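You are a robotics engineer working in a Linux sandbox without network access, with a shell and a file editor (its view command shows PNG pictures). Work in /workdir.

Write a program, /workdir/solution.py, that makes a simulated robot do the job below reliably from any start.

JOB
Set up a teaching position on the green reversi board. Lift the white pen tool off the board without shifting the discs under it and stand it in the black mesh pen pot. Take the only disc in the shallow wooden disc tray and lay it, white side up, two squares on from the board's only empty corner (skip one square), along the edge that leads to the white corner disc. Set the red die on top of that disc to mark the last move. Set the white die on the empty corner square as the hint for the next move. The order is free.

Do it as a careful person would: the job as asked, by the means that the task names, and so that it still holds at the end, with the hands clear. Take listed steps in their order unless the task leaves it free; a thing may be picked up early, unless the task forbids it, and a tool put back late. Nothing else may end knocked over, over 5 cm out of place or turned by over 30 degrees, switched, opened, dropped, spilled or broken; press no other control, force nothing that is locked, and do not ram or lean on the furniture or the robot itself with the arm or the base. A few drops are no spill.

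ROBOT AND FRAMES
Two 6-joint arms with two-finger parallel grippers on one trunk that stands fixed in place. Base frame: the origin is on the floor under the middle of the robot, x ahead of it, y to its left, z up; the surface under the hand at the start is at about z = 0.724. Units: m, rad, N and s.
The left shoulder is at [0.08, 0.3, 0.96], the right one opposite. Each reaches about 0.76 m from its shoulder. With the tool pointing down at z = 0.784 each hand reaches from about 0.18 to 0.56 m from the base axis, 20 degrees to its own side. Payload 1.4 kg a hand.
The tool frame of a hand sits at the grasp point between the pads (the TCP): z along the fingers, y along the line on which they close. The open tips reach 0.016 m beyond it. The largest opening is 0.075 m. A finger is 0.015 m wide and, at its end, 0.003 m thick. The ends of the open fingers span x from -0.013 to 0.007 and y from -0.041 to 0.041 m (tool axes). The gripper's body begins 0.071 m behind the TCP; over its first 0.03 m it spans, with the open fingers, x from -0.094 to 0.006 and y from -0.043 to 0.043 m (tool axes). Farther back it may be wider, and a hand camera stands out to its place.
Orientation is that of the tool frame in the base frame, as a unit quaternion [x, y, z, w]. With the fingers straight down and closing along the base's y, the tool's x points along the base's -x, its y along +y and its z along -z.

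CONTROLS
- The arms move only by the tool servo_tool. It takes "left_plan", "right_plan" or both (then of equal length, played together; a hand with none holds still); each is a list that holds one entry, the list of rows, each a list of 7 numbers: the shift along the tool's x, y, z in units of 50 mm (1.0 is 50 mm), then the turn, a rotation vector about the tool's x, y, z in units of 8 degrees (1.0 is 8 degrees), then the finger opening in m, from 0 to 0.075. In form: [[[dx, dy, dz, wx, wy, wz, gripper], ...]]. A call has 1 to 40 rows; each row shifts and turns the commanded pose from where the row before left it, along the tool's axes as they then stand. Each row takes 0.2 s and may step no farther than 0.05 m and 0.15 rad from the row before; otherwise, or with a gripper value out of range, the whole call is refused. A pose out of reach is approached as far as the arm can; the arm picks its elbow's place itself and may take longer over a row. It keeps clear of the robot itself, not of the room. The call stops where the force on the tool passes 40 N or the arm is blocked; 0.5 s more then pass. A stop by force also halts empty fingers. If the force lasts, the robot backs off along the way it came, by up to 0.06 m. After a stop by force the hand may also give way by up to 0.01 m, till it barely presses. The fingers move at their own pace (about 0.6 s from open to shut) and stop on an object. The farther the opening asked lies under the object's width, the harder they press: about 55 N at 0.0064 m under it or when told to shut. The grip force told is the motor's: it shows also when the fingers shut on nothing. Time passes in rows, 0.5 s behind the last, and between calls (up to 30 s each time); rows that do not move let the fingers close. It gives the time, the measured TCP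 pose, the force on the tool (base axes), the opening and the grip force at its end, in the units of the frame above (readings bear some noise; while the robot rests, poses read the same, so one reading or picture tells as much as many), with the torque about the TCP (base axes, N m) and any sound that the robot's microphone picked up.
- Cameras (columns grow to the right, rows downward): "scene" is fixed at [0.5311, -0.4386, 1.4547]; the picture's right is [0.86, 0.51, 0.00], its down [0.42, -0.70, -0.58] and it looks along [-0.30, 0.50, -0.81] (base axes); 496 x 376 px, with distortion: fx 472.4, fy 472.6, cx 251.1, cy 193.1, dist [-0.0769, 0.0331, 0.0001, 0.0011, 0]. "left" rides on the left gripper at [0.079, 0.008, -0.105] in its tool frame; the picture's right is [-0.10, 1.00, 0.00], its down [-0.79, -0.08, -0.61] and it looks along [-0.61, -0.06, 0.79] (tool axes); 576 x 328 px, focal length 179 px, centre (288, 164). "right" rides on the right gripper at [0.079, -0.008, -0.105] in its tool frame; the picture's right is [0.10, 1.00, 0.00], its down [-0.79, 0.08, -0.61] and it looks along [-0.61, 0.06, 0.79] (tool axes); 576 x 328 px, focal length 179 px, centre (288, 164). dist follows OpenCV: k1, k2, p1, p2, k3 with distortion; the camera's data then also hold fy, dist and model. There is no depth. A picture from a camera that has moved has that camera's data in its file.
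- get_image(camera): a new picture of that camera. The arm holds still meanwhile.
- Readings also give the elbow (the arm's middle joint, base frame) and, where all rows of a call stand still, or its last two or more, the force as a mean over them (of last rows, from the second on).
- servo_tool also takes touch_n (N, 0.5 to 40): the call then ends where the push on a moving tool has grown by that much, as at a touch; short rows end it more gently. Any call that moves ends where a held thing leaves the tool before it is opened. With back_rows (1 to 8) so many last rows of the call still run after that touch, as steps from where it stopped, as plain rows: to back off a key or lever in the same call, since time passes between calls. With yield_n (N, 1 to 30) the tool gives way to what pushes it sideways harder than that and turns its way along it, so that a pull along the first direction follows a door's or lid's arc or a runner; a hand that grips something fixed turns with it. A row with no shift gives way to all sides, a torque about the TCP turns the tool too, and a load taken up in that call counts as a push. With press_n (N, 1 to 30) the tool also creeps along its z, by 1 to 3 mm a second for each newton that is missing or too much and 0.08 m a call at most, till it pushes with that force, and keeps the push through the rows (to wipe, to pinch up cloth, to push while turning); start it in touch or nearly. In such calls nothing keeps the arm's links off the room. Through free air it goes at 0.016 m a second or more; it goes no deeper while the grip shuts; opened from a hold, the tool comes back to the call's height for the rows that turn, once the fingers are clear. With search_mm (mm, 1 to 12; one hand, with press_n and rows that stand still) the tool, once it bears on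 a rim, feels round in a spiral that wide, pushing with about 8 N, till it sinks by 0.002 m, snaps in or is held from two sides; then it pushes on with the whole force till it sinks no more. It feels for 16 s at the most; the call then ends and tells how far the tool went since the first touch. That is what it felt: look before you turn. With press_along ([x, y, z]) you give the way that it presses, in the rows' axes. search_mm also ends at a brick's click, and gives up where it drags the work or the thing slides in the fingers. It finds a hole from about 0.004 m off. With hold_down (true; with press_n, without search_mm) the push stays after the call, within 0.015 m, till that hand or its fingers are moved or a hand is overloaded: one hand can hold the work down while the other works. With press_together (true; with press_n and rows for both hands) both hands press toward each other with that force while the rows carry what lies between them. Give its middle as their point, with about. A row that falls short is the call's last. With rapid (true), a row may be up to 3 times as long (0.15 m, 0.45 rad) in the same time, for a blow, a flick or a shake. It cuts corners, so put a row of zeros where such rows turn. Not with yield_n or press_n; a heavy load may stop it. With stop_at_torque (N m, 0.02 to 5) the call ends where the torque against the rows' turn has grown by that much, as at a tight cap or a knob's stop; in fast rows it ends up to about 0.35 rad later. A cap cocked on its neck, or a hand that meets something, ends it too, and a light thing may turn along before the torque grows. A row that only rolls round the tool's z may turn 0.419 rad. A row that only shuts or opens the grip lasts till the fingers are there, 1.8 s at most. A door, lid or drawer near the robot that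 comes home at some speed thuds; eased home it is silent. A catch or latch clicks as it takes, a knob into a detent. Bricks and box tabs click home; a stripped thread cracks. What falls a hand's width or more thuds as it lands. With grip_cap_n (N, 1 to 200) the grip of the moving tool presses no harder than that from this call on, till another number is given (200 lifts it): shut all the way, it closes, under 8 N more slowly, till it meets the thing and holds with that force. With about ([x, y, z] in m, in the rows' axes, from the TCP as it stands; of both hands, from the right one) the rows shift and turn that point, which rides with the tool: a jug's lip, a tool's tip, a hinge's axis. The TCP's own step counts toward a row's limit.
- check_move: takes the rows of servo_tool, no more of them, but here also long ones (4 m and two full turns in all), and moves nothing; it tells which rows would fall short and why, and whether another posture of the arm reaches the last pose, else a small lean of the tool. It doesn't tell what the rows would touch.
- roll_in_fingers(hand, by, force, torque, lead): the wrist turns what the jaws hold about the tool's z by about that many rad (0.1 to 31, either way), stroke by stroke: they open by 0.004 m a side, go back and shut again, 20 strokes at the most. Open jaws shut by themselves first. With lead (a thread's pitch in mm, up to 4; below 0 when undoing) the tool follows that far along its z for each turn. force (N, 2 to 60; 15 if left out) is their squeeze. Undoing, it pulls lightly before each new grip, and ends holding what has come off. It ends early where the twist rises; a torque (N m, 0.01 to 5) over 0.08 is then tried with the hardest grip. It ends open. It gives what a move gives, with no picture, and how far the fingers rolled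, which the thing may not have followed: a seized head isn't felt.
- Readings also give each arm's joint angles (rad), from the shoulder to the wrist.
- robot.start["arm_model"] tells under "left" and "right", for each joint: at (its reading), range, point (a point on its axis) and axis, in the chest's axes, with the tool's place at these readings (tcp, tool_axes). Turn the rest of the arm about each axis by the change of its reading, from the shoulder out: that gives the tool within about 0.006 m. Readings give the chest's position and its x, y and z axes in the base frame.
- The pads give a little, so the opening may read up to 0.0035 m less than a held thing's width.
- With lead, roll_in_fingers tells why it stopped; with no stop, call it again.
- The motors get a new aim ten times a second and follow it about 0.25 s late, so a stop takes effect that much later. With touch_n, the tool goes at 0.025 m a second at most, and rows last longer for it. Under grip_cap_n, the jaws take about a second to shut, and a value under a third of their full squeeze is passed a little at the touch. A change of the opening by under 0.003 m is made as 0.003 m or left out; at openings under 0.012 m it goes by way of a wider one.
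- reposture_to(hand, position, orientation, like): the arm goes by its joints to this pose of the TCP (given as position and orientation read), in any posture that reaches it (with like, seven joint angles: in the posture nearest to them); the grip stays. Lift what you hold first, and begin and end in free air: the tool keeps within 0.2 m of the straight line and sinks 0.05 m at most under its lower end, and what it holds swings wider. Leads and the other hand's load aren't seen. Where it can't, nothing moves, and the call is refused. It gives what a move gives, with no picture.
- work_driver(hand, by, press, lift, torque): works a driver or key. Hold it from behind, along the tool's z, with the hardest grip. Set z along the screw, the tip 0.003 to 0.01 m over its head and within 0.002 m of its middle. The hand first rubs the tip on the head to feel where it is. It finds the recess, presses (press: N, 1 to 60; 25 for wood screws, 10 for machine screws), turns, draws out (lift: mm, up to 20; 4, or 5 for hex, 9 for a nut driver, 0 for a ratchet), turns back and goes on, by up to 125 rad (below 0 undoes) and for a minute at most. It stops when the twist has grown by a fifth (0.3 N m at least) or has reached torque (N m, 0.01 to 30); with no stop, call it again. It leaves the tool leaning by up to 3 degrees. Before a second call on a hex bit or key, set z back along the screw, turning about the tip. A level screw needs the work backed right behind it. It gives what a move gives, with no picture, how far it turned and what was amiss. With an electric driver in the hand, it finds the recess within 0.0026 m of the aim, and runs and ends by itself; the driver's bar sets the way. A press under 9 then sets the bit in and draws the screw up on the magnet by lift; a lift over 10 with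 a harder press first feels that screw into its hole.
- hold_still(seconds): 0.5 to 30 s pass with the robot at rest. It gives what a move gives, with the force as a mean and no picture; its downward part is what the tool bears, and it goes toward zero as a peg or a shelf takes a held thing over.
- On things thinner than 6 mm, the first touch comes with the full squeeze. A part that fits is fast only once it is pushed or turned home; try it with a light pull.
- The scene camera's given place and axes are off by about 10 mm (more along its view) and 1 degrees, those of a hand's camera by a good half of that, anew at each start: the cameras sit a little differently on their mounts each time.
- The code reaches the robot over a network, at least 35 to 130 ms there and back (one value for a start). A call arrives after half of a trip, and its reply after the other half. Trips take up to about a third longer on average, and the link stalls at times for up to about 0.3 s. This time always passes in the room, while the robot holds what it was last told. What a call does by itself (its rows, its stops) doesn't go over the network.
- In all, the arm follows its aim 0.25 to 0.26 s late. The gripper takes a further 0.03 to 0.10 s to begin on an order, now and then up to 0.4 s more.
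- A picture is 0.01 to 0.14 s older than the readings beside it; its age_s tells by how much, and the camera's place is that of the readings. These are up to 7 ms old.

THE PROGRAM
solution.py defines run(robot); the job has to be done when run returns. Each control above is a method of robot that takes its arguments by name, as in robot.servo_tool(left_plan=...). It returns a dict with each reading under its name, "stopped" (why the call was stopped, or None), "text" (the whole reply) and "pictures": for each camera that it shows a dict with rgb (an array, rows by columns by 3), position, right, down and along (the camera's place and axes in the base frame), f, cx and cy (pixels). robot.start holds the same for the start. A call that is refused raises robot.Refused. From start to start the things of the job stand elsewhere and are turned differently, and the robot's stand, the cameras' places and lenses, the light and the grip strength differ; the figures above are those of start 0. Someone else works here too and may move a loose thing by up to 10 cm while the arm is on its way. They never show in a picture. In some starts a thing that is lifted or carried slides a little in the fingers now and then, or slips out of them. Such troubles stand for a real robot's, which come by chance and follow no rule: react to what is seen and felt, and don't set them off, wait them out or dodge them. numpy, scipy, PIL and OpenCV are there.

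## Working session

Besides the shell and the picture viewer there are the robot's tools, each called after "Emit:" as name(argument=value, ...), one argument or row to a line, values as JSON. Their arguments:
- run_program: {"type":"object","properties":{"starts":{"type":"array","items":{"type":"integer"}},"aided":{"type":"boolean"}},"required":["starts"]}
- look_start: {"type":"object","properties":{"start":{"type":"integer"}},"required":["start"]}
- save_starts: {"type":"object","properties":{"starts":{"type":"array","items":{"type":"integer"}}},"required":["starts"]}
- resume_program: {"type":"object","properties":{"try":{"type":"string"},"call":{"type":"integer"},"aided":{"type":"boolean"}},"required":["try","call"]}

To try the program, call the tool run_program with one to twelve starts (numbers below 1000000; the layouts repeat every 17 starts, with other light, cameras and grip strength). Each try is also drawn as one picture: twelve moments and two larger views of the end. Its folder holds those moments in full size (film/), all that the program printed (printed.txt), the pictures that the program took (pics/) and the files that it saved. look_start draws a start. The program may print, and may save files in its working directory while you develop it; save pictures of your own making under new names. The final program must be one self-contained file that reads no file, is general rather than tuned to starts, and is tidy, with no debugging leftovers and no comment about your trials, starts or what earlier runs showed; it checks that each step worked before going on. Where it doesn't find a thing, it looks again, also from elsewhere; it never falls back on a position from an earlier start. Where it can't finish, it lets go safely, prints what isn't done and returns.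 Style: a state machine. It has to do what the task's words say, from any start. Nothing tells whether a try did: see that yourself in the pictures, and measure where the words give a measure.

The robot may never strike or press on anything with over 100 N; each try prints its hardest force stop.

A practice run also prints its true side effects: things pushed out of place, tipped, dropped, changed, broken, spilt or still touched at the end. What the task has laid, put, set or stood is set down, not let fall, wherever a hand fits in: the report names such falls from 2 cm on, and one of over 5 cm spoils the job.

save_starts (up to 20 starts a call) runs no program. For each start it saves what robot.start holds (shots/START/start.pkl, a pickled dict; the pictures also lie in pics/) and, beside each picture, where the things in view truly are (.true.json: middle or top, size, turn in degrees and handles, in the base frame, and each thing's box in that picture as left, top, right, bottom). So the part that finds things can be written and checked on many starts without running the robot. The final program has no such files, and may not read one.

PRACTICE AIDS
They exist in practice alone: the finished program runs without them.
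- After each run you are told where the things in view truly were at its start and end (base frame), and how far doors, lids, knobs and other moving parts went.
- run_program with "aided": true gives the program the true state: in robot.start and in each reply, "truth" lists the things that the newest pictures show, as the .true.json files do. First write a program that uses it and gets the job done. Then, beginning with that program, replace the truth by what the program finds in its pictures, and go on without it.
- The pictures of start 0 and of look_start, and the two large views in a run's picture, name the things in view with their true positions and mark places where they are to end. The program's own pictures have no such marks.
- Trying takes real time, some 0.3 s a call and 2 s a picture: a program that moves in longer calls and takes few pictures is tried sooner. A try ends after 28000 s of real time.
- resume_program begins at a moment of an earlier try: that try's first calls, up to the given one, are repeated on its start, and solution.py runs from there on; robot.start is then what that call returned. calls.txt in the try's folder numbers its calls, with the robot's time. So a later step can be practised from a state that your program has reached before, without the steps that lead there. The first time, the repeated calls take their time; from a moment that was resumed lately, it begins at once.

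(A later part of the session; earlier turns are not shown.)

```bash
cd /workdir && ls && wc -l src/*.py world_stub.py dev.py logs.py fake.py && cat build.sh && cat src/a_geometry.py src/b_view.py
```

```text
__pycache__
an1.py
an10.py
an11.py
an12.py
an13.py
an14.py
an15.py
an16.py
an17.py
an18.py
an19.py
an2.py
an20.py
an21.py
an22.py
an23.py
an24.py
an25.py
an26.py
an27.py
an28.py
an29.py
an3.py
an4.py
an5.py
an6.py
an7.py
an8.py
an9.py
build.sh
cal.pkl
core.py
dev.py
exp2.py
exp3.py
exp4.py
exp5.py
exp_base.py
fake.py
kin.py
logs.py
mont.py
pics
rep.pkl
runs
shots
solution.py
src
start0
tab.py
v
vis.py
world_stub.py
  121 src/a_geometry.py
  110 src/b_view.py
  187 src/c_board.py
  241 src/d_arm.py
   61 src/e_rig.py
   40 src/f_things.py
  164 src/g_room.py
  240 src/h_job.py
   36 world_stub.py
   82 dev.py
   31 logs.py
   34 fake.py
 1347 total
#!/bin/bash
cd /workdir
cat src/*.py > core.py
case $1 in
 stub) (cat core.py world_stub.py; echo "STATES='calibrate survey approach pick place hand_over insert recover'.split()"; cat dev.py) > solution.py;;
 dev) (cat core.py; echo "STATES='$(grep -o 'return self\.[a-z_]*$' src/*job.py | sed 's/.*self\.//' | sort -u | tr '\n' ' ') calibrate recover'.split(); STATES=[n for n in set(STATES) if callable(getattr(Job,n,0))]"; cat dev.py) > solution.py;;
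 final) cp core.py solution.py;;
esac
python3 -m py_compile solution.py
"""Set up a reversi teaching position with a two-armed robot.

The board's grid is the yardstick: every picture that shows it corrects a model of
where the hands and cameras truly are. A state machine surveys the table, does the
next open step, and surveys again until the position stands.
"""
import itertools

import cv2
import numpy as np
from scipy.optimize import minimize
from scipy.spatial.distance import cdist
from scipy.spatial.transform import Rotation

# Sizes of the things, in m.
TABLE_GUESS = 0.724
SQUARE = 0.042
BOARD_HEIGHT, BOARD_HALF, BOARD_RIM = 0.024, 0.190, 0.007
TRAY_HALF, TRAY_HEIGHT, TRAY_FLOOR = np.array([0.08, 0.0475]), 0.018, 0.0055
DISC_RADIUS, DISC_HEIGHT = 0.017, 0.0063
DIE = 0.016
PEN_HALF, PEN_WIDTH, PEN_HEIGHT = 0.0675, 0.012, 0.011
POT_RADIUS, POT_FOOT_RADIUS, POT_HEIGHT, POT_FLOOR = 0.039, 0.035, 0.097, 0.004
PENCIL_LENGTH = 0.175
WOOD = np.array([1.0, 0.9, 0.72])  # the table's colour in white light

HOVER = 0.04  # height above a grasp at which the hand travels and looks
SPARE = 0.016  # opening beyond a thing's width
# Turn, pitch and roll of the tool in rad, and its height over the board in m.
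CALIBRATION_VIEWS = [(0.0, 0.25, 0.0, 0.2), (0.8, 0.1, 0.2, 0.17), (-0.9, 0.45, -0.2, 0.17), (0.3, 0.55, 0.0, 0.1)]

UP = np.array([0.0, 0.0, 1.0])
FINGERS_DOWN = np.diag([-1.0, 1.0, -1.0])


class Trouble(Exception):
    """A step went wrong in a way that another try may mend."""


# ---------------------------------------------------------------- geometry

def rotation(vector):
    return cv2.Rodrigues(np.asarray(vector, float))[0]


def rotvec(matrix):
    return Rotation.from_matrix(matrix[:3, :3]).as_rotvec()


def frame(axes, origin):
    pose = np.eye(4)
    pose[:3, :3], pose[:3, 3] = axes, origin
    return pose


def inverse(pose):
    return frame(pose[:3, :3].T, -pose[:3, :3].T @ pose[:3, 3])


def twist(six):
    return frame(rotation(six[3:]), six[:3])


def untwist(pose):
    return np.r_[pose[:3, 3], rotvec(pose)]


def transform(pose, points):
    return np.asarray(points) @ pose[:3, :3].T + pose[:3, 3]


def shifted(pose, shift):
    return frame(pose[:3, :3], pose[:3, 3] + shift)


def heading(angle):
    return np.array([np.cos(angle), np.sin(angle), 0.0])


def tool_axes(yaw, pitch, roll=0.0):
    """Fingers down, camera behind; a positive pitch leans the tips toward the yaw."""
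    return rotation(yaw * UP) @ FINGERS_DOWN @ rotation([roll, 0, 0]) @ rotation([0, -pitch, 0])


def upright(position, yaw=0.0):
    return frame(rotation(yaw * UP), position)


def yaw_of(pose):
    return np.arctan2(pose[1, 0], pose[0, 0])


def unit(vector):
    return vector / np.linalg.norm(vector)


def apart(first, second):
    """The level distance of two poses."""
    return np.linalg.norm(first[:2, 3] - second[:2, 3])


def lattice(*axes):
    return np.stack(np.meshgrid(*axes, indexing="ij"), -1).reshape(-1, len(axes))


def circle(radius, height, count=24):
    angle = np.arange(count) * 2 * np.pi / count
    return np.c_[radius * np.cos(angle), radius * np.sin(angle), np.full(count, height)]


def best(options):
    """The best of these (rating, value) pairs, or None."""
    rated = [option for option in options if option[0] is not None]
    return max(rated, key=lambda option: option[0]) if rated else None


def jacobian(function, size, step=1e-5):
    base = function(np.zeros(size))
    return base, np.array([(function(d) - base) / step for d in np.eye(size) * step]).T


# ---------------------------------------------------------------- pictures

def camera_pose(picture):
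    axes = np.array([picture["right"], picture["down"], picture["along"]]).T
    return frame(Rotation.from_matrix(axes).as_matrix(), picture["position"])


def sample(image, pixels, outside=0.0):
    """The image's values at any array of pixel positions."""
    flat = np.asarray(pixels, np.float32).reshape(-1, 2)
    block = np.zeros((len(flat) // 1024 + 1, 1024, 2), np.float32)
    block.reshape(-1, 2)[:len(flat)] = flat
    values = cv2.remap(image, block, None, cv2.INTER_LINEAR, borderMode=cv2.BORDER_CONSTANT,
                       borderValue=[outside] * 4)
    return values.reshape((-1,) + image.shape[2:])[:len(flat)].reshape(np.shape(pixels)[:-1] + image.shape[2:])


def ramp(values, low, high):
    return np.clip((values - low) / (high - low), 0, 1).astype(np.float32)


def blur(image, sigma):
    return cv2.GaussianBlur(image, (0, 0), sigma)


def beyond(corners, pixels):
    """How far each pixel lies outside the convex hull of these corners."""
    hull = cv2.convexHull(corners.astype(np.float32))[:, 0]
    edge = np.roll(hull, -1, 0) - hull
    normal = edge[:, ::-1] * np.float32([1, -1]) / (np.linalg.norm(edge, axis=1)[:, None] + 1e-9)
    return (normal @ np.float32(pixels).T - (hull * normal).sum(1)[:, None]).max(0)


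def coverage(corners, pixels, softness):
    """How much of each pixel lies in the convex hull of these corners."""
    return np.clip(0.5 - beyond(corners, pixels) / softness, 0, 1)


def fill(image, corners, value):
    hull = cv2.convexHull(np.round(corners * 8).astype(np.int32))
    return cv2.fillConvexPoly(image, hull, value, shift=3)


class View:
    """A picture with its camera."""

    def __init__(self, picture):
        self.rgb = np.asarray(picture["rgb"], np.float32)
        self.size = np.array(self.rgb.shape[1::-1])
        self.focal = np.array([picture["f"], picture.get("fy", picture["f"])])
        self.centre = np.array([picture["cx"], picture["cy"]]) - 0.5
        self.distortion = np.array(picture.get("dist", np.zeros(5)), float)
        self.given = camera_pose(picture)
        self.pose = self.given.copy()
        red, green, blue = np.moveaxis(blur(self.rgb, 0.6), 2, 0)
        self.green = (ramp((np.minimum(green, 1.4 * blue) - red) / (red + green + blue + 40), 0.04, 0.10)
                      * ramp(1.35 * green - blue, 0, 15))

    def sort_colours(self, wood):
        """How surely each pixel shows each colour, given how this camera renders the table's wood."""
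        rgb = blur(self.rgb, 0.5) * np.float32(WOOD / wood)
        rgb /= np.percentile(rgb.mean(2), 96)
        red, green, blue = np.moveaxis(rgb, 2, 0)
        least, most, coolness = rgb.min(2), rgb.max(2), blue / (red + 0.01)
        reddish = ramp((red - 1.9 * green + 0.9 * blue) / (red + green + blue + 0.6), 0.03, 0.09)
        wooden = ramp(red, 0.3, 0.45) * (1 - reddish)
        self.colours = {
            "white": ramp(least / (most + 0.01), 0.78, 0.9) * ramp(least, 0.35, 0.65),
            "red": reddish,
            "black": ramp(most, 0.55, 0.35),
            "amber": ramp(coolness - 0.35 * red, 0.32, 0.24) * wooden,
            "wood": ramp(coolness, 0.82, 0.77) * wooden,
            "green": ramp((green - red) / (most + 0.1), -0.03, 0.08),
        }

    def project(self, points, pose=None):
        pose = self.pose if pose is None else pose
        local = (np.asarray(points) - pose[:3, 3]) @ pose[:3, :3]
        x, y = np.moveaxis(local[..., :2] / np.maximum(local[..., 2:], 1e-3), -1, 0)
        if self.distortion.any():
            k1, k2, p1, p2, k3 = self.distortion
            r = np.minimum(x * x + y * y, 2)
            scale = 1 + r * (k1 + r * (k2 + r * k3))
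            x, y = (x * scale + 2 * p1 * x * y + p2 * (r + 2 * x * x),
                    y * scale + 2 * p2 * x * y + p1 * (r + 2 * y * y))
        return np.clip(np.stack([x, y], -1) * self.focal + self.centre, -5000, 5000)

    def rays(self, pixels):
        flat = (np.asarray(pixels, float) - self.centre) / self.focal
        if self.distortion.any():
            flat = cv2.undistortPoints(flat.reshape(-1, 1, 2), np.eye(3), self.distortion).reshape(flat.shape)
        return np.concatenate([flat, np.ones(flat.shape[:-1] + (1,))], -1)

    def ground(self, pixels, height):
        """Where the pixels' rays meet a level plane."""
        rays = self.rays(pixels) @ self.pose[:3, :3].T
        return self.pose[:3, 3] + rays * (height - self.pose[2, 3]) / np.minimum(rays[..., 2:], -1e-3)

    def inside(self, pixels, margin=2):
        return ((pixels >= margin) & (pixels <= self.size - 1 - margin)).all(-1)

    def silhouette(self, solids, margin=0):
        mask = np.zeros(self.size[::-1], np.uint8)
        for solid in solids:
            ahead = solid[(solid - self.pose[:3, 3]) @ self.pose[:3, 2] > 0.04]
            if len(ahead) > 2:
                fill(mask, self.project(ahead), 1)
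        return cv2.dilate(mask, np.ones((2 * margin + 1,) * 2)) > 0
```

```bash
cd /workdir && cat src/c_board.py src/e_rig.py src/f_things.py
```

```text
# ---------------------------------------------------------------- the board

class BoardMatch:
    """Finds a camera's pose in the board's frame: first by the green area, then by the grid lines."""

    def __init__(self, view, guess, empty):
        self.view, self.guess = view, guess
        y, x = np.meshgrid(*[(np.arange(256) - 127.5) * 0.002] * 2, indexing="ij")
        i, j = (np.clip(np.floor(a / SQUARE + 4).astype(int), 0, 7) for a in (x, y))
        chance = np.where(np.hypot(x - (i - 3.5) * SQUARE, y - (j - 3.5) * SQUARE) < 0.018,
                          0.47 + 0.45 * empty[8 * i + j], 0.9)
        self.chance = np.where(np.maximum(abs(x), abs(y)) > 4 * SQUARE + 0.002, 0, chance).astype(np.float32)
        pixels = lattice(np.arange(2, view.size[0], 4), np.arange(2, view.size[1], 4))
        self.rays = view.rays(pixels).astype(np.float32)
        near = np.flatnonzero(abs(self.hits([guess])[0]).max(1) < 0.27)
        near = near[::1 + len(near) // 3000]
        self.rays, self.green = self.rays[near], view.green[pixels[near, 1], pixels[near, 0]]

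    def hits(self, poses):
        poses = np.asarray(poses, np.float32)
        rays = self.rays @ poses[:, :3, :3].transpose(0, 2, 1)
        return poses[:, None, :2, 3] + rays[..., :2] * poses[:, None, 2:3, 3] / np.maximum(-rays[..., 2:], 1e-3)

    def score(self, poses, softness):
        chance = sample(blur(self.chance, softness), np.clip(self.hits(poses) / 0.002 + 127.5, -9, 300))
        return np.log(chance + 0.03) @ self.green + np.log(1 - 0.7 * chance) @ (1 - self.green)

    def search(self, cover):
        """Cross-entropy search round the guess, then the grid fit that agrees best with the green area."""
        def poses(trials):
            moves = np.tile(np.eye(4), (len(trials), 1, 1))
            moves[:, :3, :3], moves[:, :3, 3] = Rotation.from_rotvec(trials[:, 3:]).as_matrix(), trials[:, :3]
            return self.guess @ moves

        if self.green.sum() < 30:
            return None
        random, mean, weight = np.random.default_rng(0), np.zeros(6), np.linalg.inv(cover)
        for stage in range(14):
            trials = random.multivariate_normal(mean, cover, 300 if stage else 900)
            score = self.score(poses(trials), max(1, 8 - 0.7 * stage)) - 2 * (trials @ weight * trials).sum(1)
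            best = trials[np.argsort(-score)[:30]]
            cover = 0.8 * (best - mean).T @ (best - mean) / len(best) + 0.15 * cover
            mean = best.mean(0)
        fit = self.refine(poses(mean[None])[0])
        if fit is None:
            return None
        options = [shifted(fit[0], [i * SQUARE, j * SQUARE, 0]) for i in (0, -1, 1) for j in (0, -1, 1)]
        best = np.argmax(self.score(options, 1))
        return self.refine(options[best]) if best else fit

    def line_marks(self, pose, reach):
        """Points of the grid, the lines' normals in the picture, and where the lines are seen."""
        view = self.view
        spots = lattice(np.arange(-4, 5), (np.arange(-4, 4)[:, None] + np.linspace(0.12, 0.88, 6)).ravel(), [0])
        points = np.r_[spots, spots[:, [1, 0, 2]]] * SQUARE
        along = np.repeat([[0.0, 1, 0], [1, 0, 0]], len(spots), 0)
        pixels = view.project(points, pose)
        tangent = view.project(points + 0.002 * along, pose) - pixels
        normal = tangent[:, ::-1] * [1, -1] / (np.linalg.norm(tangent, axis=1)[:, None] + 1e-9)
        per_mm = abs(((view.project(points + 0.001 * along[:, [1, 0, 2]], pose) - pixels) * normal).sum(1))
        use = view.inside(pixels, 3) & (per_mm > 0.3)
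        points, pixels, tangent, normal = points[use], pixels[use], tangent[use], normal[use]
        offsets = np.arange(-reach - 0.5, reach + 0.51, 0.5)
        middle = pixels[:, None] + offsets[:, None] * normal[:, None]
        side = (np.clip(2 * per_mm[use], 1.6, 4)[:, None] * normal)[:, None]

        def strip(image, places):
            return sum(sample(image, places + k * tangent[:, None]) for k in (-1, 0, 1)) / 3

        light = np.log(blur(view.rgb[..., 1] + view.rgb[..., 2], 0.5) + 20)
        left, line, right = (strip(light, middle + k * side) for k in (-1, 0, 1))
        ridge = (left + right) / 2 - line
        on_felt = np.minimum(strip(view.green, middle - side), strip(view.green, middle + side)) > 0.8
        score = np.where(on_felt & (np.minimum(left, right) - line > ridge / 2), ridge, 0)[:, 1:-1]
        best = score.argmax(1) + 1
        before, peak, after = (ridge[np.arange(len(best)), best + k] for k in (-1, 0, 1))
        good = (score.max(1) > 0.05) & (peak >= before) & (peak >= after)
        offset = offsets[best] + 0.25 * (before - after) / np.minimum(before - 2 * peak + after, -1e-6)
        return points[good], normal[good], (pixels + offset[:, None] * normal)[good]

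    def refine(self, start):
        """The pose that fits the grid lines and its information matrix, or None."""
        pose, prior = start, np.diag([1 / 0.02 ** 2] * 3 + [1 / 0.08 ** 2] * 3)
        for reach in (5, 3, 2, 1.5):
            points, normal, seen = self.line_marks(pose, reach)
            if len(points) < 20:
                return None
            for stage in range(4):
                miss, rates = jacobian(
                    lambda d: ((self.view.project(points, pose @ twist(d)) - seen) * normal).sum(1), 6)
                weight = 1 / (1 + (miss / max(0.3, reach * 0.6 ** stage / 3)) ** 2) / 0.3 ** 2
                information = rates.T @ (rates * weight[:, None]) + prior
                pose = pose @ twist(-np.linalg.solve(
                    information, rates.T @ (weight * miss) + prior @ untwist(inverse(start) @ pose)))
        return (pose, information) if np.mean(abs(miss) < 0.6) > 0.85 else None


class Board:
    """The board's level pose, and what its squares hold."""

    CELLS = (lattice(range(8), range(8), [3.5]) - 3.5) * SQUARE

    def __init__(self, pose):
        self.pose = pose
        self.top = pose[2, 3]
        self.table = self.top - BOARD_HEIGHT
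        self.votes, self.light = [np.zeros(64)], [np.full(64, np.inf)]

    @classmethod
    def find(cls, view):
        """The board as this picture shows it, or None."""
        step, height = 0.004, TABLE_GUESS + BOARD_HEIGHT
        plane = lattice(np.arange(250) * step, np.arange(-175, 175) * step, [height])
        green = sample(view.green - 0.15, view.project(plane)).reshape(250, 350)
        window, options = lattice(range(-62, 63), range(-62, 63), [0]) * step, []
        for yaw in np.radians(np.arange(-45, 45, 3)):
            square = abs(window @ rotation(yaw * UP)).max(1) < 4 * SQUARE
            match = cv2.filter2D(green, -1, square.reshape(125, 125).astype(np.float32),
                                 borderType=cv2.BORDER_CONSTANT)
            options.append((match.max(), frame(rotation(yaw * UP), plane[match.argmax()])))
        guess = inverse(max(options, key=lambda option: option[0])[1]) @ view.pose
        rates = jacobian(lambda d: untwist(inverse(guess) @ twist(d) @ guess), 6)[1]
        spread = np.array([0.008, 0.008, 0.02, 0.02, 0.02, 0.04])
        fit = BoardMatch(view, guess, np.zeros(64)).search(rates * spread ** 2 @ rates.T)
        if fit is None:
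            return None
        seen = view.pose @ inverse(fit[0])
        board = cls(frame(rotation(np.arctan2(seen[1, 0], seen[0, 0]) * UP), seen[:3, 3]))
        view.pose = board.pose @ fit[0]
        return board

    @property
    def empty(self):
        """For each square: 1 if it is empty, -1 if it holds a disc, 0 if that isn't known."""
        return np.sign(np.sum(self.votes[-8:], 0))

    def around(self, view, pose, offsets, height):
        return view.project(self.CELLS[:, None] + lattice(offsets, offsets, [height]), pose)

    def occupancy(self, view, pose):
        middle = self.around(view, pose, [-0.006, 0, 0.006], 0.003)
        felt = sample(view.green, middle).mean(1)
        corners = sample(view.green, self.around(view, pose, [-0.018, 0.018], 0)).mean(1)
        return np.select([felt > 0.7, (felt < 0.3) & (corners > 0.4) & view.inside(middle).all(1)], [1, -1], 0)

    def match(self, view, cover):
        """The camera's pose by the grid and its information matrix, or None."""
        matcher = BoardMatch(view, inverse(self.pose) @ view.pose, self.empty)
        sure = np.sqrt(np.diag(cover)[:3].sum()) < 0.004
        fit = (sure and matcher.refine(matcher.guess)) or matcher.search(2 * cover)
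        if fit is None:
            return None
        agreement = self.occupancy(view, fit[0]) * self.empty
        if (agreement < 0).sum() > 1 + 0.08 * (agreement > 0).sum():
            return None
        return self.pose @ fit[0], fit[1]

    def note(self, view):
        pose = inverse(self.pose) @ view.pose
        self.votes.append(self.occupancy(view, pose))
        faces = self.around(view, pose, [-0.009, 0, 0.009], DISC_HEIGHT)
        light = np.sort(sample(view.rgb[..., 1], faces), 1)[:, 2]
        self.light.append(np.where(self.votes[-1] < 0, light, np.inf))

    def wood_in(self, views):
        """The colour that the table round the board has in these pictures."""
        spots = lattice(*[np.arange(-0.45, 0.45, 0.01)] * 2, [-BOARD_HEIGHT])
        spots = transform(self.pose, spots[abs(spots).max(1) > BOARD_HALF + 0.03])
        colours = np.vstack([sample(view.rgb, view.project(spots)) for view in views])
        colours = colours[colours.sum(1) > 300]
        warmth = (colours[:, 1] - colours[:, 2]) / colours[:, 0]
        warm = colours[warmth > np.percentile(warmth, 80) - 0.06]
        return np.median(warm / warm[:, :1], 0)

    def targets(self):
        """The only empty corner and the square two on toward the white corner, or None."""
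        corners = [corner for corner in (0, 7, 56, 63) if self.empty[corner] > 0]
        if len(corners) != 1:
            return None
        light, corner = np.min(self.light, 0), corners[0]
        dark, bright = sorted([corner ^ 7, corner ^ 56], key=lambda other: light[other])
        if not light[dark] + 60 < light[bright] < np.inf:
            return None
        start, end = transform(self.pose, self.CELLS[[corner, bright]])
        return start, start + (end - start) * 2 / 7


class Rig:
    """The robot: its two arms and its cameras."""

    def __init__(self, robot):
        self.robot = robot
        self.arms = {name: Arm(name, robot.start) for name in ("left", "right")}
        self.board = self.scene_pose = None

    def play(self, arm, rows, **options):
        for first in range(0, len(rows), 40):
            plan = [[[float(value) for value in row] for row in rows[first:first + 40]]]
            try:
                reply = self.robot.servo_tool(**{arm.name + "_plan": plan}, **options)
            except self.robot.Refused as refusal:
                arm.command = arm.reading.copy()
                raise Trouble(f"a move was refused ({refusal})") from None
            for each in self.arms.values():
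                each.read(reply)
            if reply["stopped"] or "out of reach" in reply["text"]:
                arm.command = arm.reading.copy()
                raise Trouble(f"the {arm.name} arm stopped ({reply['stopped'] or 'out of reach'})")

    def follow(self, arm, path):
        if path is None:
            raise Trouble(f"the {arm.name} arm can't reach")
        commands = list(arm.commands(path))
        self.play(arm, arm.rows(commands + 2 * commands[-1:]))
        if np.linalg.norm(arm.reading[:3, 3] - path[-1][0][:3, 3]) > 0.008:
            self.play(arm, arm.rows(3 * commands[-1:]))
        arm.pressing = arm.force[2] > 4 and arm.reading[2, 3] - path[-1][0][2, 3] > 0.001

    def move(self, arm, *goals, step=0.03):
        self.follow(arm, arm.path(goals, step))

    def settle(self, arm, goal, tolerance, tries=3):
        for _ in range(tries):
            if arm.pressing or np.linalg.norm(arm.pose[:3, 3] - goal[:3, 3]) < tolerance:
                break
            self.move(arm, goal, step=0.01)

    def set_grip(self, arm, opening):
        arm.grip = opening
        self.play(arm, arm.rows([arm.command] * 2), grip_cap_n=25)

    def look(self, camera):
        """A new picture; the board's grid in it corrects the camera's pose."""
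        view = View(self.robot.get_image(camera=camera)["pictures"][camera])
        view.fitted = False
        if camera == "scene" and self.scene_pose is not None:
            view.pose, view.fitted = self.scene_pose, True
        elif camera != "scene":
            arm = self.arms[camera]
            arm.reading = view.given @ inverse(arm.mount)
            view.pose = arm.camera(view.given)
            fit = self.board and self.board.match(view, arm.camera_cover(view.given))
            view.fitted = bool(fit) and arm.learn_camera(view.given, *fit)
            view.pose = arm.camera(view.given)
        view.hidden = view.silhouette([solid for arm in self.arms.values() for solid in arm.solids()], 2)
        return view


# ---------------------------------------------------------------- things

class Thing:
    """A thing to be moved. Its frame lies in the middle of its underside."""

    def __init__(self, parts, colour, width, gap, turns):
        self.parts, self.colour, self.width, self.gap = parts, colour, width, gap
        self.points = np.vstack(parts)
        self.turns = np.arange(turns) * 2 * np.pi / turns
        self.rolls = np.radians([0, -8, 8, -16, 16, -24, 24] if turns == 4 else [0])


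CUBE = lattice([-DIE / 2, DIE / 2], [-DIE / 2, DIE / 2], [0, DIE])
PEN_BODY = lattice([-PEN_HALF, 0.033], [-PEN_WIDTH / 2, PEN_WIDTH / 2], [0, PEN_HEIGHT])
PEN_POINT = lattice([0.033, PEN_HALF], [-0.002, 0.002], [0.0035, 0.0075])
THINGS = {
    "disc": Thing([np.vstack([circle(DISC_RADIUS, 0), circle(DISC_RADIUS, DISC_HEIGHT)])], "white",
                  2 * DISC_RADIUS, 0.0003, 18),
    "red die": Thing([CUBE], "red", DIE, 0.0025, 4),
    "white die": Thing([CUBE], "white", DIE, 0.0025, 4),
    "pen": Thing([PEN_BODY, PEN_POINT], "white", PEN_WIDTH, 0.003, 2),
}
POT = np.vstack([circle(POT_FOOT_RADIUS, 0), circle(POT_RADIUS, POT_HEIGHT)])


def walls(half, thickness, height):
    """The four walls of a flat box."""
    corners = [lattice([side * half[0], side * (half[0] - thickness)], [-half[1], half[1]], [0, height])
               for side in (-1, 1)]
    return corners + [lattice([-half[0], half[0]], [side * half[1], side * (half[1] - thickness)], [0, height])
                      for side in (-1, 1)]


def pencil_line(pot, angle):
    """Points along a pencil that leans across the pot toward that angle."""
    foot = POT_FLOOR * UP - (POT_FOOT_RADIUS - 0.002) * heading(angle)
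    rim = POT_HEIGHT * UP + (POT_RADIUS - 0.006) * heading(angle)
    return pot[:3, 3] + foot + np.linspace(0, PENCIL_LENGTH, 15)[:, None] * unit(rim - foot)
```

```bash
cd /workdir && cat src/g_room.py src/h_job.py
```

```text
# ---------------------------------------------------------------- planning

class Room:
    """A height map of all that the hands have to keep clear of."""

    CELL, CORNER, SHAPE = 0.003, np.array([0.1, -0.6]), (440, 250)

    def __init__(self, table, solids):
        self.table, height = table, np.zeros(self.SHAPE, np.float32)
        for solid in sorted(solids, key=lambda solid: solid[:, 2].max()):
            fill(height, (solid[:, :2] - self.CORNER) / self.CELL, solid[:, 2].max() - table)
        self.levels = np.r_[np.arange(0.004, 0.05, 0.004), np.arange(0.05, 0.21, 0.01)]
        lows = np.r_[0, self.levels[:-1]]
        self.gaps = np.stack([cv2.distanceTransform(np.uint8(height <= low + 0.001), cv2.DIST_L2, 5)
                              for low in lows], -1).clip(0, 100) * self.CELL

    def clearance(self, points, floor=0.0):
        """The points' distances from all that rises above the floor's height."""
        cells = np.clip(np.round((points[:, :2] - self.CORNER) / self.CELL), 0, np.array(self.SHAPE[::-1]) - 1)
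        tops = self.table + self.levels
        use = tops > floor + 0.0045
        gaps = self.gaps[cells[:, 1].astype(int), cells[:, 0].astype(int)][:, use]
        return np.hypot(gaps, np.maximum(points[:, 2:] - tops[use], 0)).min(1)

    def freedom(self, pose, opening, floor):
        """A hand's clearance in multiples of what it should have; the fingertips need least."""
        local = hand_points(opening)
        points = transform(pose, local)
        above = np.where(local[:, 2] < -0.04, points[:, 2] - floor, 1)
        return (np.minimum(self.clearance(points, floor), above) / (0.0056 - 0.1 * local[:, 2])).min()


def pinch_pose(thing, point, axes):
    """The tool's pose with its open tips beside a thing that lies on this point."""
    fingers = np.vstack([finger(side, thing.width + SPARE)[:2] for side in (-1, 1)]).reshape(-1, 3)
    position = point - axes @ PINCH
    position[2] = point[2] + thing.gap - (fingers @ axes[2]).min()
    return frame(axes, position)


def rate(arm, room, pose, opening, floor, cost=0.0):
    """How good a pose is to work in; None if it can't be had."""
    freedom = room.freedom(pose, opening, floor)
    ease = arm.ease(pose) if freedom > 0.4 else -1
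    if ease > 0.02:
        ease = min(ease, arm.ease(shifted(pose, HOVER * UP)))
    if ease < 0.02:
        return None
    turn = np.angle(np.exp(1j * (yaw_of(pose @ twist([0, 0, 0, 0, 0, np.pi])) - arm.bearing(pose[:3, 3]))))
    return -1 / min(freedom, 2.5) - 0.08 / min(ease, 0.4) - 0.05 * turn ** 2 - cost


def pinched(tool, pose, thing):
    """A thing's pose in the tool frame once the fingers have centred and squared it."""
    local = inverse(tool) @ pose
    across = [local[:3, :3] @ heading(turn + np.pi / 2) for turn in thing.turns]
    nearest = max(across, key=lambda axis: axis[1])
    middle = thing.points[:, 2].max() / 2 * UP
    if thing is THINGS["pen"]:
        middle[0] = transform(inverse(local), PINCH)[0]
    axes = rotation(np.cross(nearest, [0, 1, 0])) @ local[:3, :3]
    return frame(axes, transform(local, middle) * [1, 0, 1] - axes @ middle)


def release_options(arm, world, name, in_hand):
    thing, room, target = THINGS[name], world.room(name), world.target(name)
    ahead = -inverse(in_hand)[:3, 0]
    for turn in np.radians(np.arange(-100, 101, 20)):
        yaw = arm.bearing(target) + turn - np.arctan2(ahead[1], ahead[0])
        pose = upright(target, yaw) @ inverse(in_hand)
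        yield rate(arm, room, pose, thing.width + 0.012, target[2]), pose


def plan_release(arm, world, name, in_hand):
    choice = best(release_options(arm, world, name, in_hand))
    if choice is None:
        raise Trouble(f"the {name}'s place is out of reach")
    return choice[1]


def plan_grasp(arms, world, name):
    """The arm and the tool's pose for a grasp from which the thing can be set down level."""
    thing, room, pose = THINGS[name], world.room(name), world.where[name]
    if name == "pen":
        arm, point = arms["right"], transform(pose, [0.012, 0, 0])
        grasps = [(pitch, pinch_pose(thing, point, tool_axes(yaw_of(pose) + np.pi, pitch)))
                  for pitch in np.radians([5, 12, 20, 28])]
        options = [(rate(arm, room, grasp, thing.width + SPARE, point[2]), pitch, grasp) for pitch, grasp in grasps]
        choice = best((None if rating is None else rating - pitch, grasp) for rating, pitch, grasp in options)
        if choice:
            return arm, choice[1]
        raise Trouble("the pen is out of reach")
    options = []
    for arm, pitch in itertools.product(arms.values(), np.radians([6, 14, 20, 26, 32, 38])):
        grasps = [(roll, pinch_pose(thing, pose[:3, 3], tool_axes(yaw_of(pose) + turn, pitch, roll)))
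                  for turn in thing.turns for roll in thing.rolls]
        take = best((rate(arm, room, grasp, thing.width + SPARE, pose[2, 3], 2 * abs(roll)), grasp)
                    for roll, grasp in grasps)
        leave = take and best(release_options(arm, world, name, pinched(take[1], pose, thing)))
        if leave:
            options.append((take[0] + leave[0] - 2 * (pitch - 0.3) ** 2, (arm, take[1])))
    if not options:
        raise Trouble(f"the {name} is out of reach")
    return best(options)[1]


def pen_upright(position, lean, spin):
    """The pen with its point down; lean is a rotation vector, position is its middle."""
    axes = rotation(lean) @ rotation(spin * UP) @ rotation([0, np.pi / 2, 0])
    return frame(axes, position - axes @ (PEN_HEIGHT / 2 * UP))


def plan_hand_over(giver, taker, world, in_hand):
    """The giver's pose with the pen's tail up, and the taker's pose in the pen's frame."""
    room, options = world.room("pen"), []
    grasps = []
    for quarter in range(4):
        axes = rotation([quarter * np.pi / 2, 0, 0]) @ rotation([0, np.pi / 2 - 0.4, 0])
        grasps.append(frame(axes, [0.02 - PEN_HALF, 0, PEN_HEIGHT / 2] - axes @ PINCH))
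    for x, y, height, yaw, pitch in itertools.product((0.34, 0.42), (-0.03, 0.05), (0.13, 0.16), (0.8, 1.2, 1.57),
                                                      (1.3, 1.55)):
        offer = frame(tool_axes(yaw, pitch), [x, y, world.board.table + height])
        clear = room.clearance(transform(offer, np.vstack([hand_points(0.05), transform(in_hand, PEN_POINT)]))).min()
        ease = giver.ease(offer) if clear > 0.02 else -1
        if ease < 0.05:
            continue
        for grasp in grasps:
            take = offer @ in_hand @ grasp
            gap = cdist(transform(offer, hand_points(0.05)), transform(take, hand_points(0.05))).min()
            both = min(ease, taker.ease(take), taker.ease(shifted(take, 0.06 * UP))) if gap > 0.02 else -1
            if both > 0.05:
                options.append((2 * min(both, 0.4) + 10 * min(gap, 0.04) - take[2, 2] - 2 * height, (offer, grasp)))
    if not options:
        raise Trouble("the hands can't meet")
    return best(options)[1]


def plan_insertion(arm, world, in_hand):
    """The pen's pose on the pot's floor, clear of the pencil and leaning the way it will rest."""
    pot, room, stands = world.where["pot"][:3, 3], world.room("pen"), []
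    steps = np.linspace(0, 1, 12)[:, None]
    for foot, mouth in itertools.product(circle(0.019, POT_FLOOR, 16), circle(0.02, POT_HEIGHT, 16)):
        way = (mouth - foot) * [1, 1, 0]
        if not 0.012 < np.linalg.norm(way) < 0.032:
            continue
        rest = next(spot for spot in mouth + np.arange(0, 0.04, 0.001)[:, None] * unit(way)
                    if np.linalg.norm(spot[:2]) > POT_RADIUS - PEN_WIDTH / 2)
        swept = pot + np.vstack([foot + steps * (top - foot) for top in (mouth, rest)])
        clearance = cdist(swept, world.pencil).min() if world.pencil is not None else 1
        stands.append((min(clearance, 0.025), foot, unit(mouth - foot)))
    options = []
    for clearance, foot, up in sorted(stands, key=lambda stand: -stand[0])[:8]:
        for spin in np.radians(np.arange(0, 360, 30)):
            pen = pen_upright(pot + foot + PEN_HALF * up, np.cross(UP, up), spin)
            tool = pen @ inverse(in_hand)
            freedom = room.freedom(tool, PEN_WIDTH + 0.03, world.board.table)
            ease = min(arm.ease(tool), arm.ease(shifted(tool, 0.13 * up))) if freedom > 0.4 else -1
            if ease > 0.05:
                options.append((100 * clearance - 1 / min(freedom, 2.5) + 2 * min(ease, 0.3), pen))
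    if not options:
        raise Trouble("the pot is out of reach")
    return best(options)[1]


# ---------------------------------------------------------------- the job

class Job:
    """The state machine: each state is a method that returns the next state."""

    def __init__(self, robot):
        self.rig = Rig(robot)
        self.left, self.right = self.rig.arms["left"], self.rig.arms["right"]
        self.world = None
        self.tries = dict.fromkeys(THINGS, 0)
        self.open_steps = list(THINGS)
        self.troubles = 0
        self.name = self.arm = self.grasp = self.in_hand = None

    def run(self):
        state = self.calibrate
        while state is not None:
            try:
                state = state()
            except Trouble as trouble:
                print(f"Trouble: {trouble}.")
                self.troubles += 1
                state = self.recover if self.troubles < 12 else None
        print("Not done: " + ", ".join(self.open_steps) + "." if self.open_steps else "The position is set up.")

    # ------------------------------------------------------------ ways

    @property
    def table(self):
        return self.rig.board.table if self.rig.board else TABLE_GUESS

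    def travel(self, arm, goal):
        """Goes to a pose by the lowest way that is clear."""
        room, start = self.world and self.world.room(self.name), arm.pose
        points = hand_points(arm.opening)
        if self.in_hand is not None and arm is self.arm:
            points = np.vstack([points, transform(self.in_hand, THINGS[self.name].points)])
        options = []
        for height in (0, 0.07, 0.1, 0.14, 0.19, 0.25) if room else (0.22, 0.18, 0):
            corners = [shifted(pose, max(0, self.table + height - pose[2, 3]) * UP) for pose in (start, goal)]
            rise, whole = arm.path(corners[:1], 0.03), arm.path(corners + [goal], 0.03)
            if whole is None:
                continue
            across = arm.path(corners, 0.03)[len(rise) - 1:]
            poses = [reading @ arm.departure(joints, arm.error) for reading, joints in across]
            clearance = min(room.clearance(transform(pose, points)).min() for pose in poses) if room else 1
            options.append((clearance, whole))
            if clearance > 0.016:
                break
        self.rig.follow(arm, best(options)[1] if options else None)

    def park(self, arm):
        side = np.sign(arm.points[0, 1])
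        spot = np.r_[arm.points[0, :2], self.table + 0.26] + 0.22 * heading(0.4 * side)
        if np.linalg.norm(arm.pose[:3, 3] - spot) > 0.05:
            self.travel(arm, frame(tool_axes(0.2 * side, 0), spot))

    def look_at(self, arm, target, turn=0.0, pitch=0.25, roll=0.0, distance=0.23):
        """A picture of the hand's camera, taken toward a point from the nearest pose within reach."""
        for lean in np.arange(pitch, 0.9, 0.12):
            axes = tool_axes(arm.bearing(target) + turn, lean, roll)
            pose = frame(axes, target + axes[:, 2] * distance / axes[2, 2])
            if arm.ease(pose) > 0.05:
                self.travel(arm, pose)
                break
        return self.rig.look(arm.name)

    def overview(self, arm, bearings):
        side = np.sign(arm.points[0, 1])
        shoulder = np.r_[arm.points[0, :2], self.table]
        return [self.look_at(arm, shoulder + 0.42 * heading(side * bearing)) for bearing in bearings]

    def lower(self, arm, goal, heights, way=UP):
        """Comes down in steps, since each step corrects the one before."""
        for height in heights:
            self.rig.move(arm, shifted(goal, height * way), step=0.01)

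    def check_hold(self):
        width = THINGS[self.name].width
        if not width - 0.008 < self.arm.opening < width + 0.007:
            raise Trouble(f"the {self.name} isn't in the {self.arm.name} hand")

    # ------------------------------------------------------------ states

    def calibrate(self):
        """Finds the board, and learns from its grid where the hands and cameras truly are."""
        rig = self.rig
        for arm in (self.left, self.right):
            self.park(arm)
        scene = rig.look("scene")
        rig.board = Board.find(scene)
        if rig.board is None:
            raise Trouble("the board isn't in view")
        rig.scene_pose = scene.pose
        rig.board.note(scene)
        for arm in (self.right, self.left):
            middle = rig.board.pose[:3, 3]
            target = middle - 0.12 * heading(arm.bearing(middle))
            side = np.sign(arm.points[0, 1])
            views = [self.look_at(arm, target, side * turn, pitch, roll, distance)
                     for turn, pitch, roll, distance in CALIBRATION_VIEWS]
            fitted = [view for view in views if view.fitted]
            for view in fitted:
                rig.board.note(view)
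            bearings = [0.9, 0.5, 0.0, 0.7, 1.1, 0.25]
            while not arm.learn_fingertips(views):
                if len(fitted) < 3 or not bearings:
                    raise Trouble(f"the {arm.name} hand's camera can't be calibrated")
                views += self.overview(arm, [bearings.pop(0)])
            self.park(arm)
        if rig.board.targets() is None:
            raise Trouble("the board's corners aren't clear")
        self.world = World(rig.board)
        return self.survey

    def survey(self):
        """Looks at the whole table and chooses the next open step."""
        self.name = None
        for arm in (self.right, self.left):
            self.park(arm)
        views = [self.rig.look("scene")] + self.overview(self.left, (-0.1, -0.7)) if self.tries['disc'] else [self.rig.look('scene')] + self.overview(self.left, (0.3, -0.1, -0.45, -0.8))
        self.world.recognise(views)
        self.open_steps = [name for name in THINGS if not self.world.in_place(name)]
        if not self.open_steps:
            self.park(self.left)
            return None
        self.name = self.open_steps[0]
        self.tries[self.name] += 1
        if self.tries[self.name] > 3:
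            return None
        return self.approach

    def approach(self):
        """Goes above the thing until a look from there finds it where it is expected."""
        name, thing = self.name, THINGS[self.name]
        for _ in range(4):
            self.arm, self.grasp = plan_grasp(self.rig.arms, self.world, name)
            self.park(self.left if self.arm is self.right else self.right)
            self.travel(self.arm, shifted(self.grasp, HOVER * UP))
            self.rig.set_grip(self.arm, thing.width + SPARE)
            if self.aim():
                return self.pick
        raise Trouble(f"the {name} doesn't stay in its place")

    def aim(self):
        """Corrects the grasp by a close look; False if the thing has been moved."""
        before = self.world.where[self.name]
        now = self.world.look_closer(self.name, self.rig.look(self.arm.name))
        if now is None:
            raise Trouble(f"the {self.name} isn't where it was")
        self.grasp = now @ inverse(before) @ self.grasp
        return apart(now, before) < 0.012

    def pick(self):
        arm = self.arm
        self.lower(arm, self.grasp, (0.02,))
        if not self.aim():
            self.rig.move(arm, shifted(arm.pose, 0.03 * UP))
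            return self.approach
        self.lower(arm, self.grasp, (0.009, 0.003, 0))
        self.rig.settle(arm, self.grasp, 0.0015, 2)
        self.rig.look(arm.name)
        self.rig.set_grip(arm, 0.0)
        self.check_hold()
        self.in_hand = pinched(arm.pose, self.world.where[self.name], THINGS[self.name])
        self.rig.move(arm, shifted(self.grasp, 0.01 * UP), shifted(self.grasp, HOVER * UP), step=0.008)
        self.check_hold()
        return self.hand_over if self.name == "pen" else self.place

    def place(self):
        arm, thing = self.arm, THINGS[self.name]
        goal = plan_release(arm, self.world, self.name, self.in_hand)
        self.travel(arm, shifted(goal, HOVER * UP))
        self.check_hold()
        self.rig.look(arm.name)
        self.lower(arm, goal, (0.018,))
        self.rig.look(arm.name)
        self.lower(arm, goal, (0.008, 0.003, -0.0005))
        self.rig.settle(arm, goal, 0.0015, 2)
        self.check_hold()
        self.rig.look(arm.name)
        self.rig.set_grip(arm, thing.width + 0.012)
        self.in_hand = None
        self.rig.move(arm, shifted(goal, 0.01 * UP), shifted(goal, HOVER * UP), step=0.01)
        return self.survey

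    def hand_over(self):
        giver, taker = self.right, self.left
        offer, grasp = plan_hand_over(giver, taker, self.world, self.in_hand)
        self.travel(giver, offer)
        self.rig.settle(giver, offer, 0.002, 2)
        self.check_hold()
        self.rig.look(giver.name)
        self.rig.set_grip(taker, PEN_WIDTH + 0.03)
        pen = giver.pose @ self.in_hand
        back = -pen[:3, 0]
        self.travel(taker, shifted(pen @ grasp, 0.06 * back))
        self.rig.look("scene")
        self.rig.look(taker.name)
        self.lower(taker, pen @ grasp, (0.035,), back)
        self.rig.look(taker.name)
        self.lower(taker, pen @ grasp, (0.015, 0.005, 0), back)
        self.rig.look(taker.name)
        self.rig.look(giver.name)
        self.rig.set_grip(taker, 0.0)
        self.arm, self.in_hand = taker, pinched(taker.pose, pen, THINGS["pen"])
        self.check_hold()
        self.rig.set_grip(giver, PEN_WIDTH + 0.03)
        self.rig.move(giver, giver.pose @ twist([0, 0, -0.06, 0, 0, 0]), step=0.015)
        self.check_hold()
        self.park(giver)
        return self.insert

    def insert(self):
        arm = self.arm
        pen = plan_insertion(arm, self.world, self.in_hand)
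        goal, back = pen @ inverse(self.in_hand), -pen[:3, 0]
        self.travel(arm, shifted(goal, 0.13 * back))
        self.rig.look("scene")
        self.rig.look(arm.name)
        self.lower(arm, goal, (0.11,), back)
        self.rig.look(arm.name)
        self.lower(arm, goal, (0.08, 0.04, 0.012, -0.002), back)
        self.check_hold()
        self.rig.look("scene")
        self.rig.look(arm.name)
        self.rig.set_grip(arm, PEN_WIDTH + 0.03)
        self.in_hand = None
        self.rig.move(arm, shifted(goal, 0.07 * UP), step=0.012)
        return self.survey

    def recover(self):
        self.in_hand = None
        for arm in (self.left, self.right):
            self.rig.set_grip(arm, WIDE_OPEN)
        return self.survey if self.world else self.calibrate


def run(robot):
    Job(robot).run()
```

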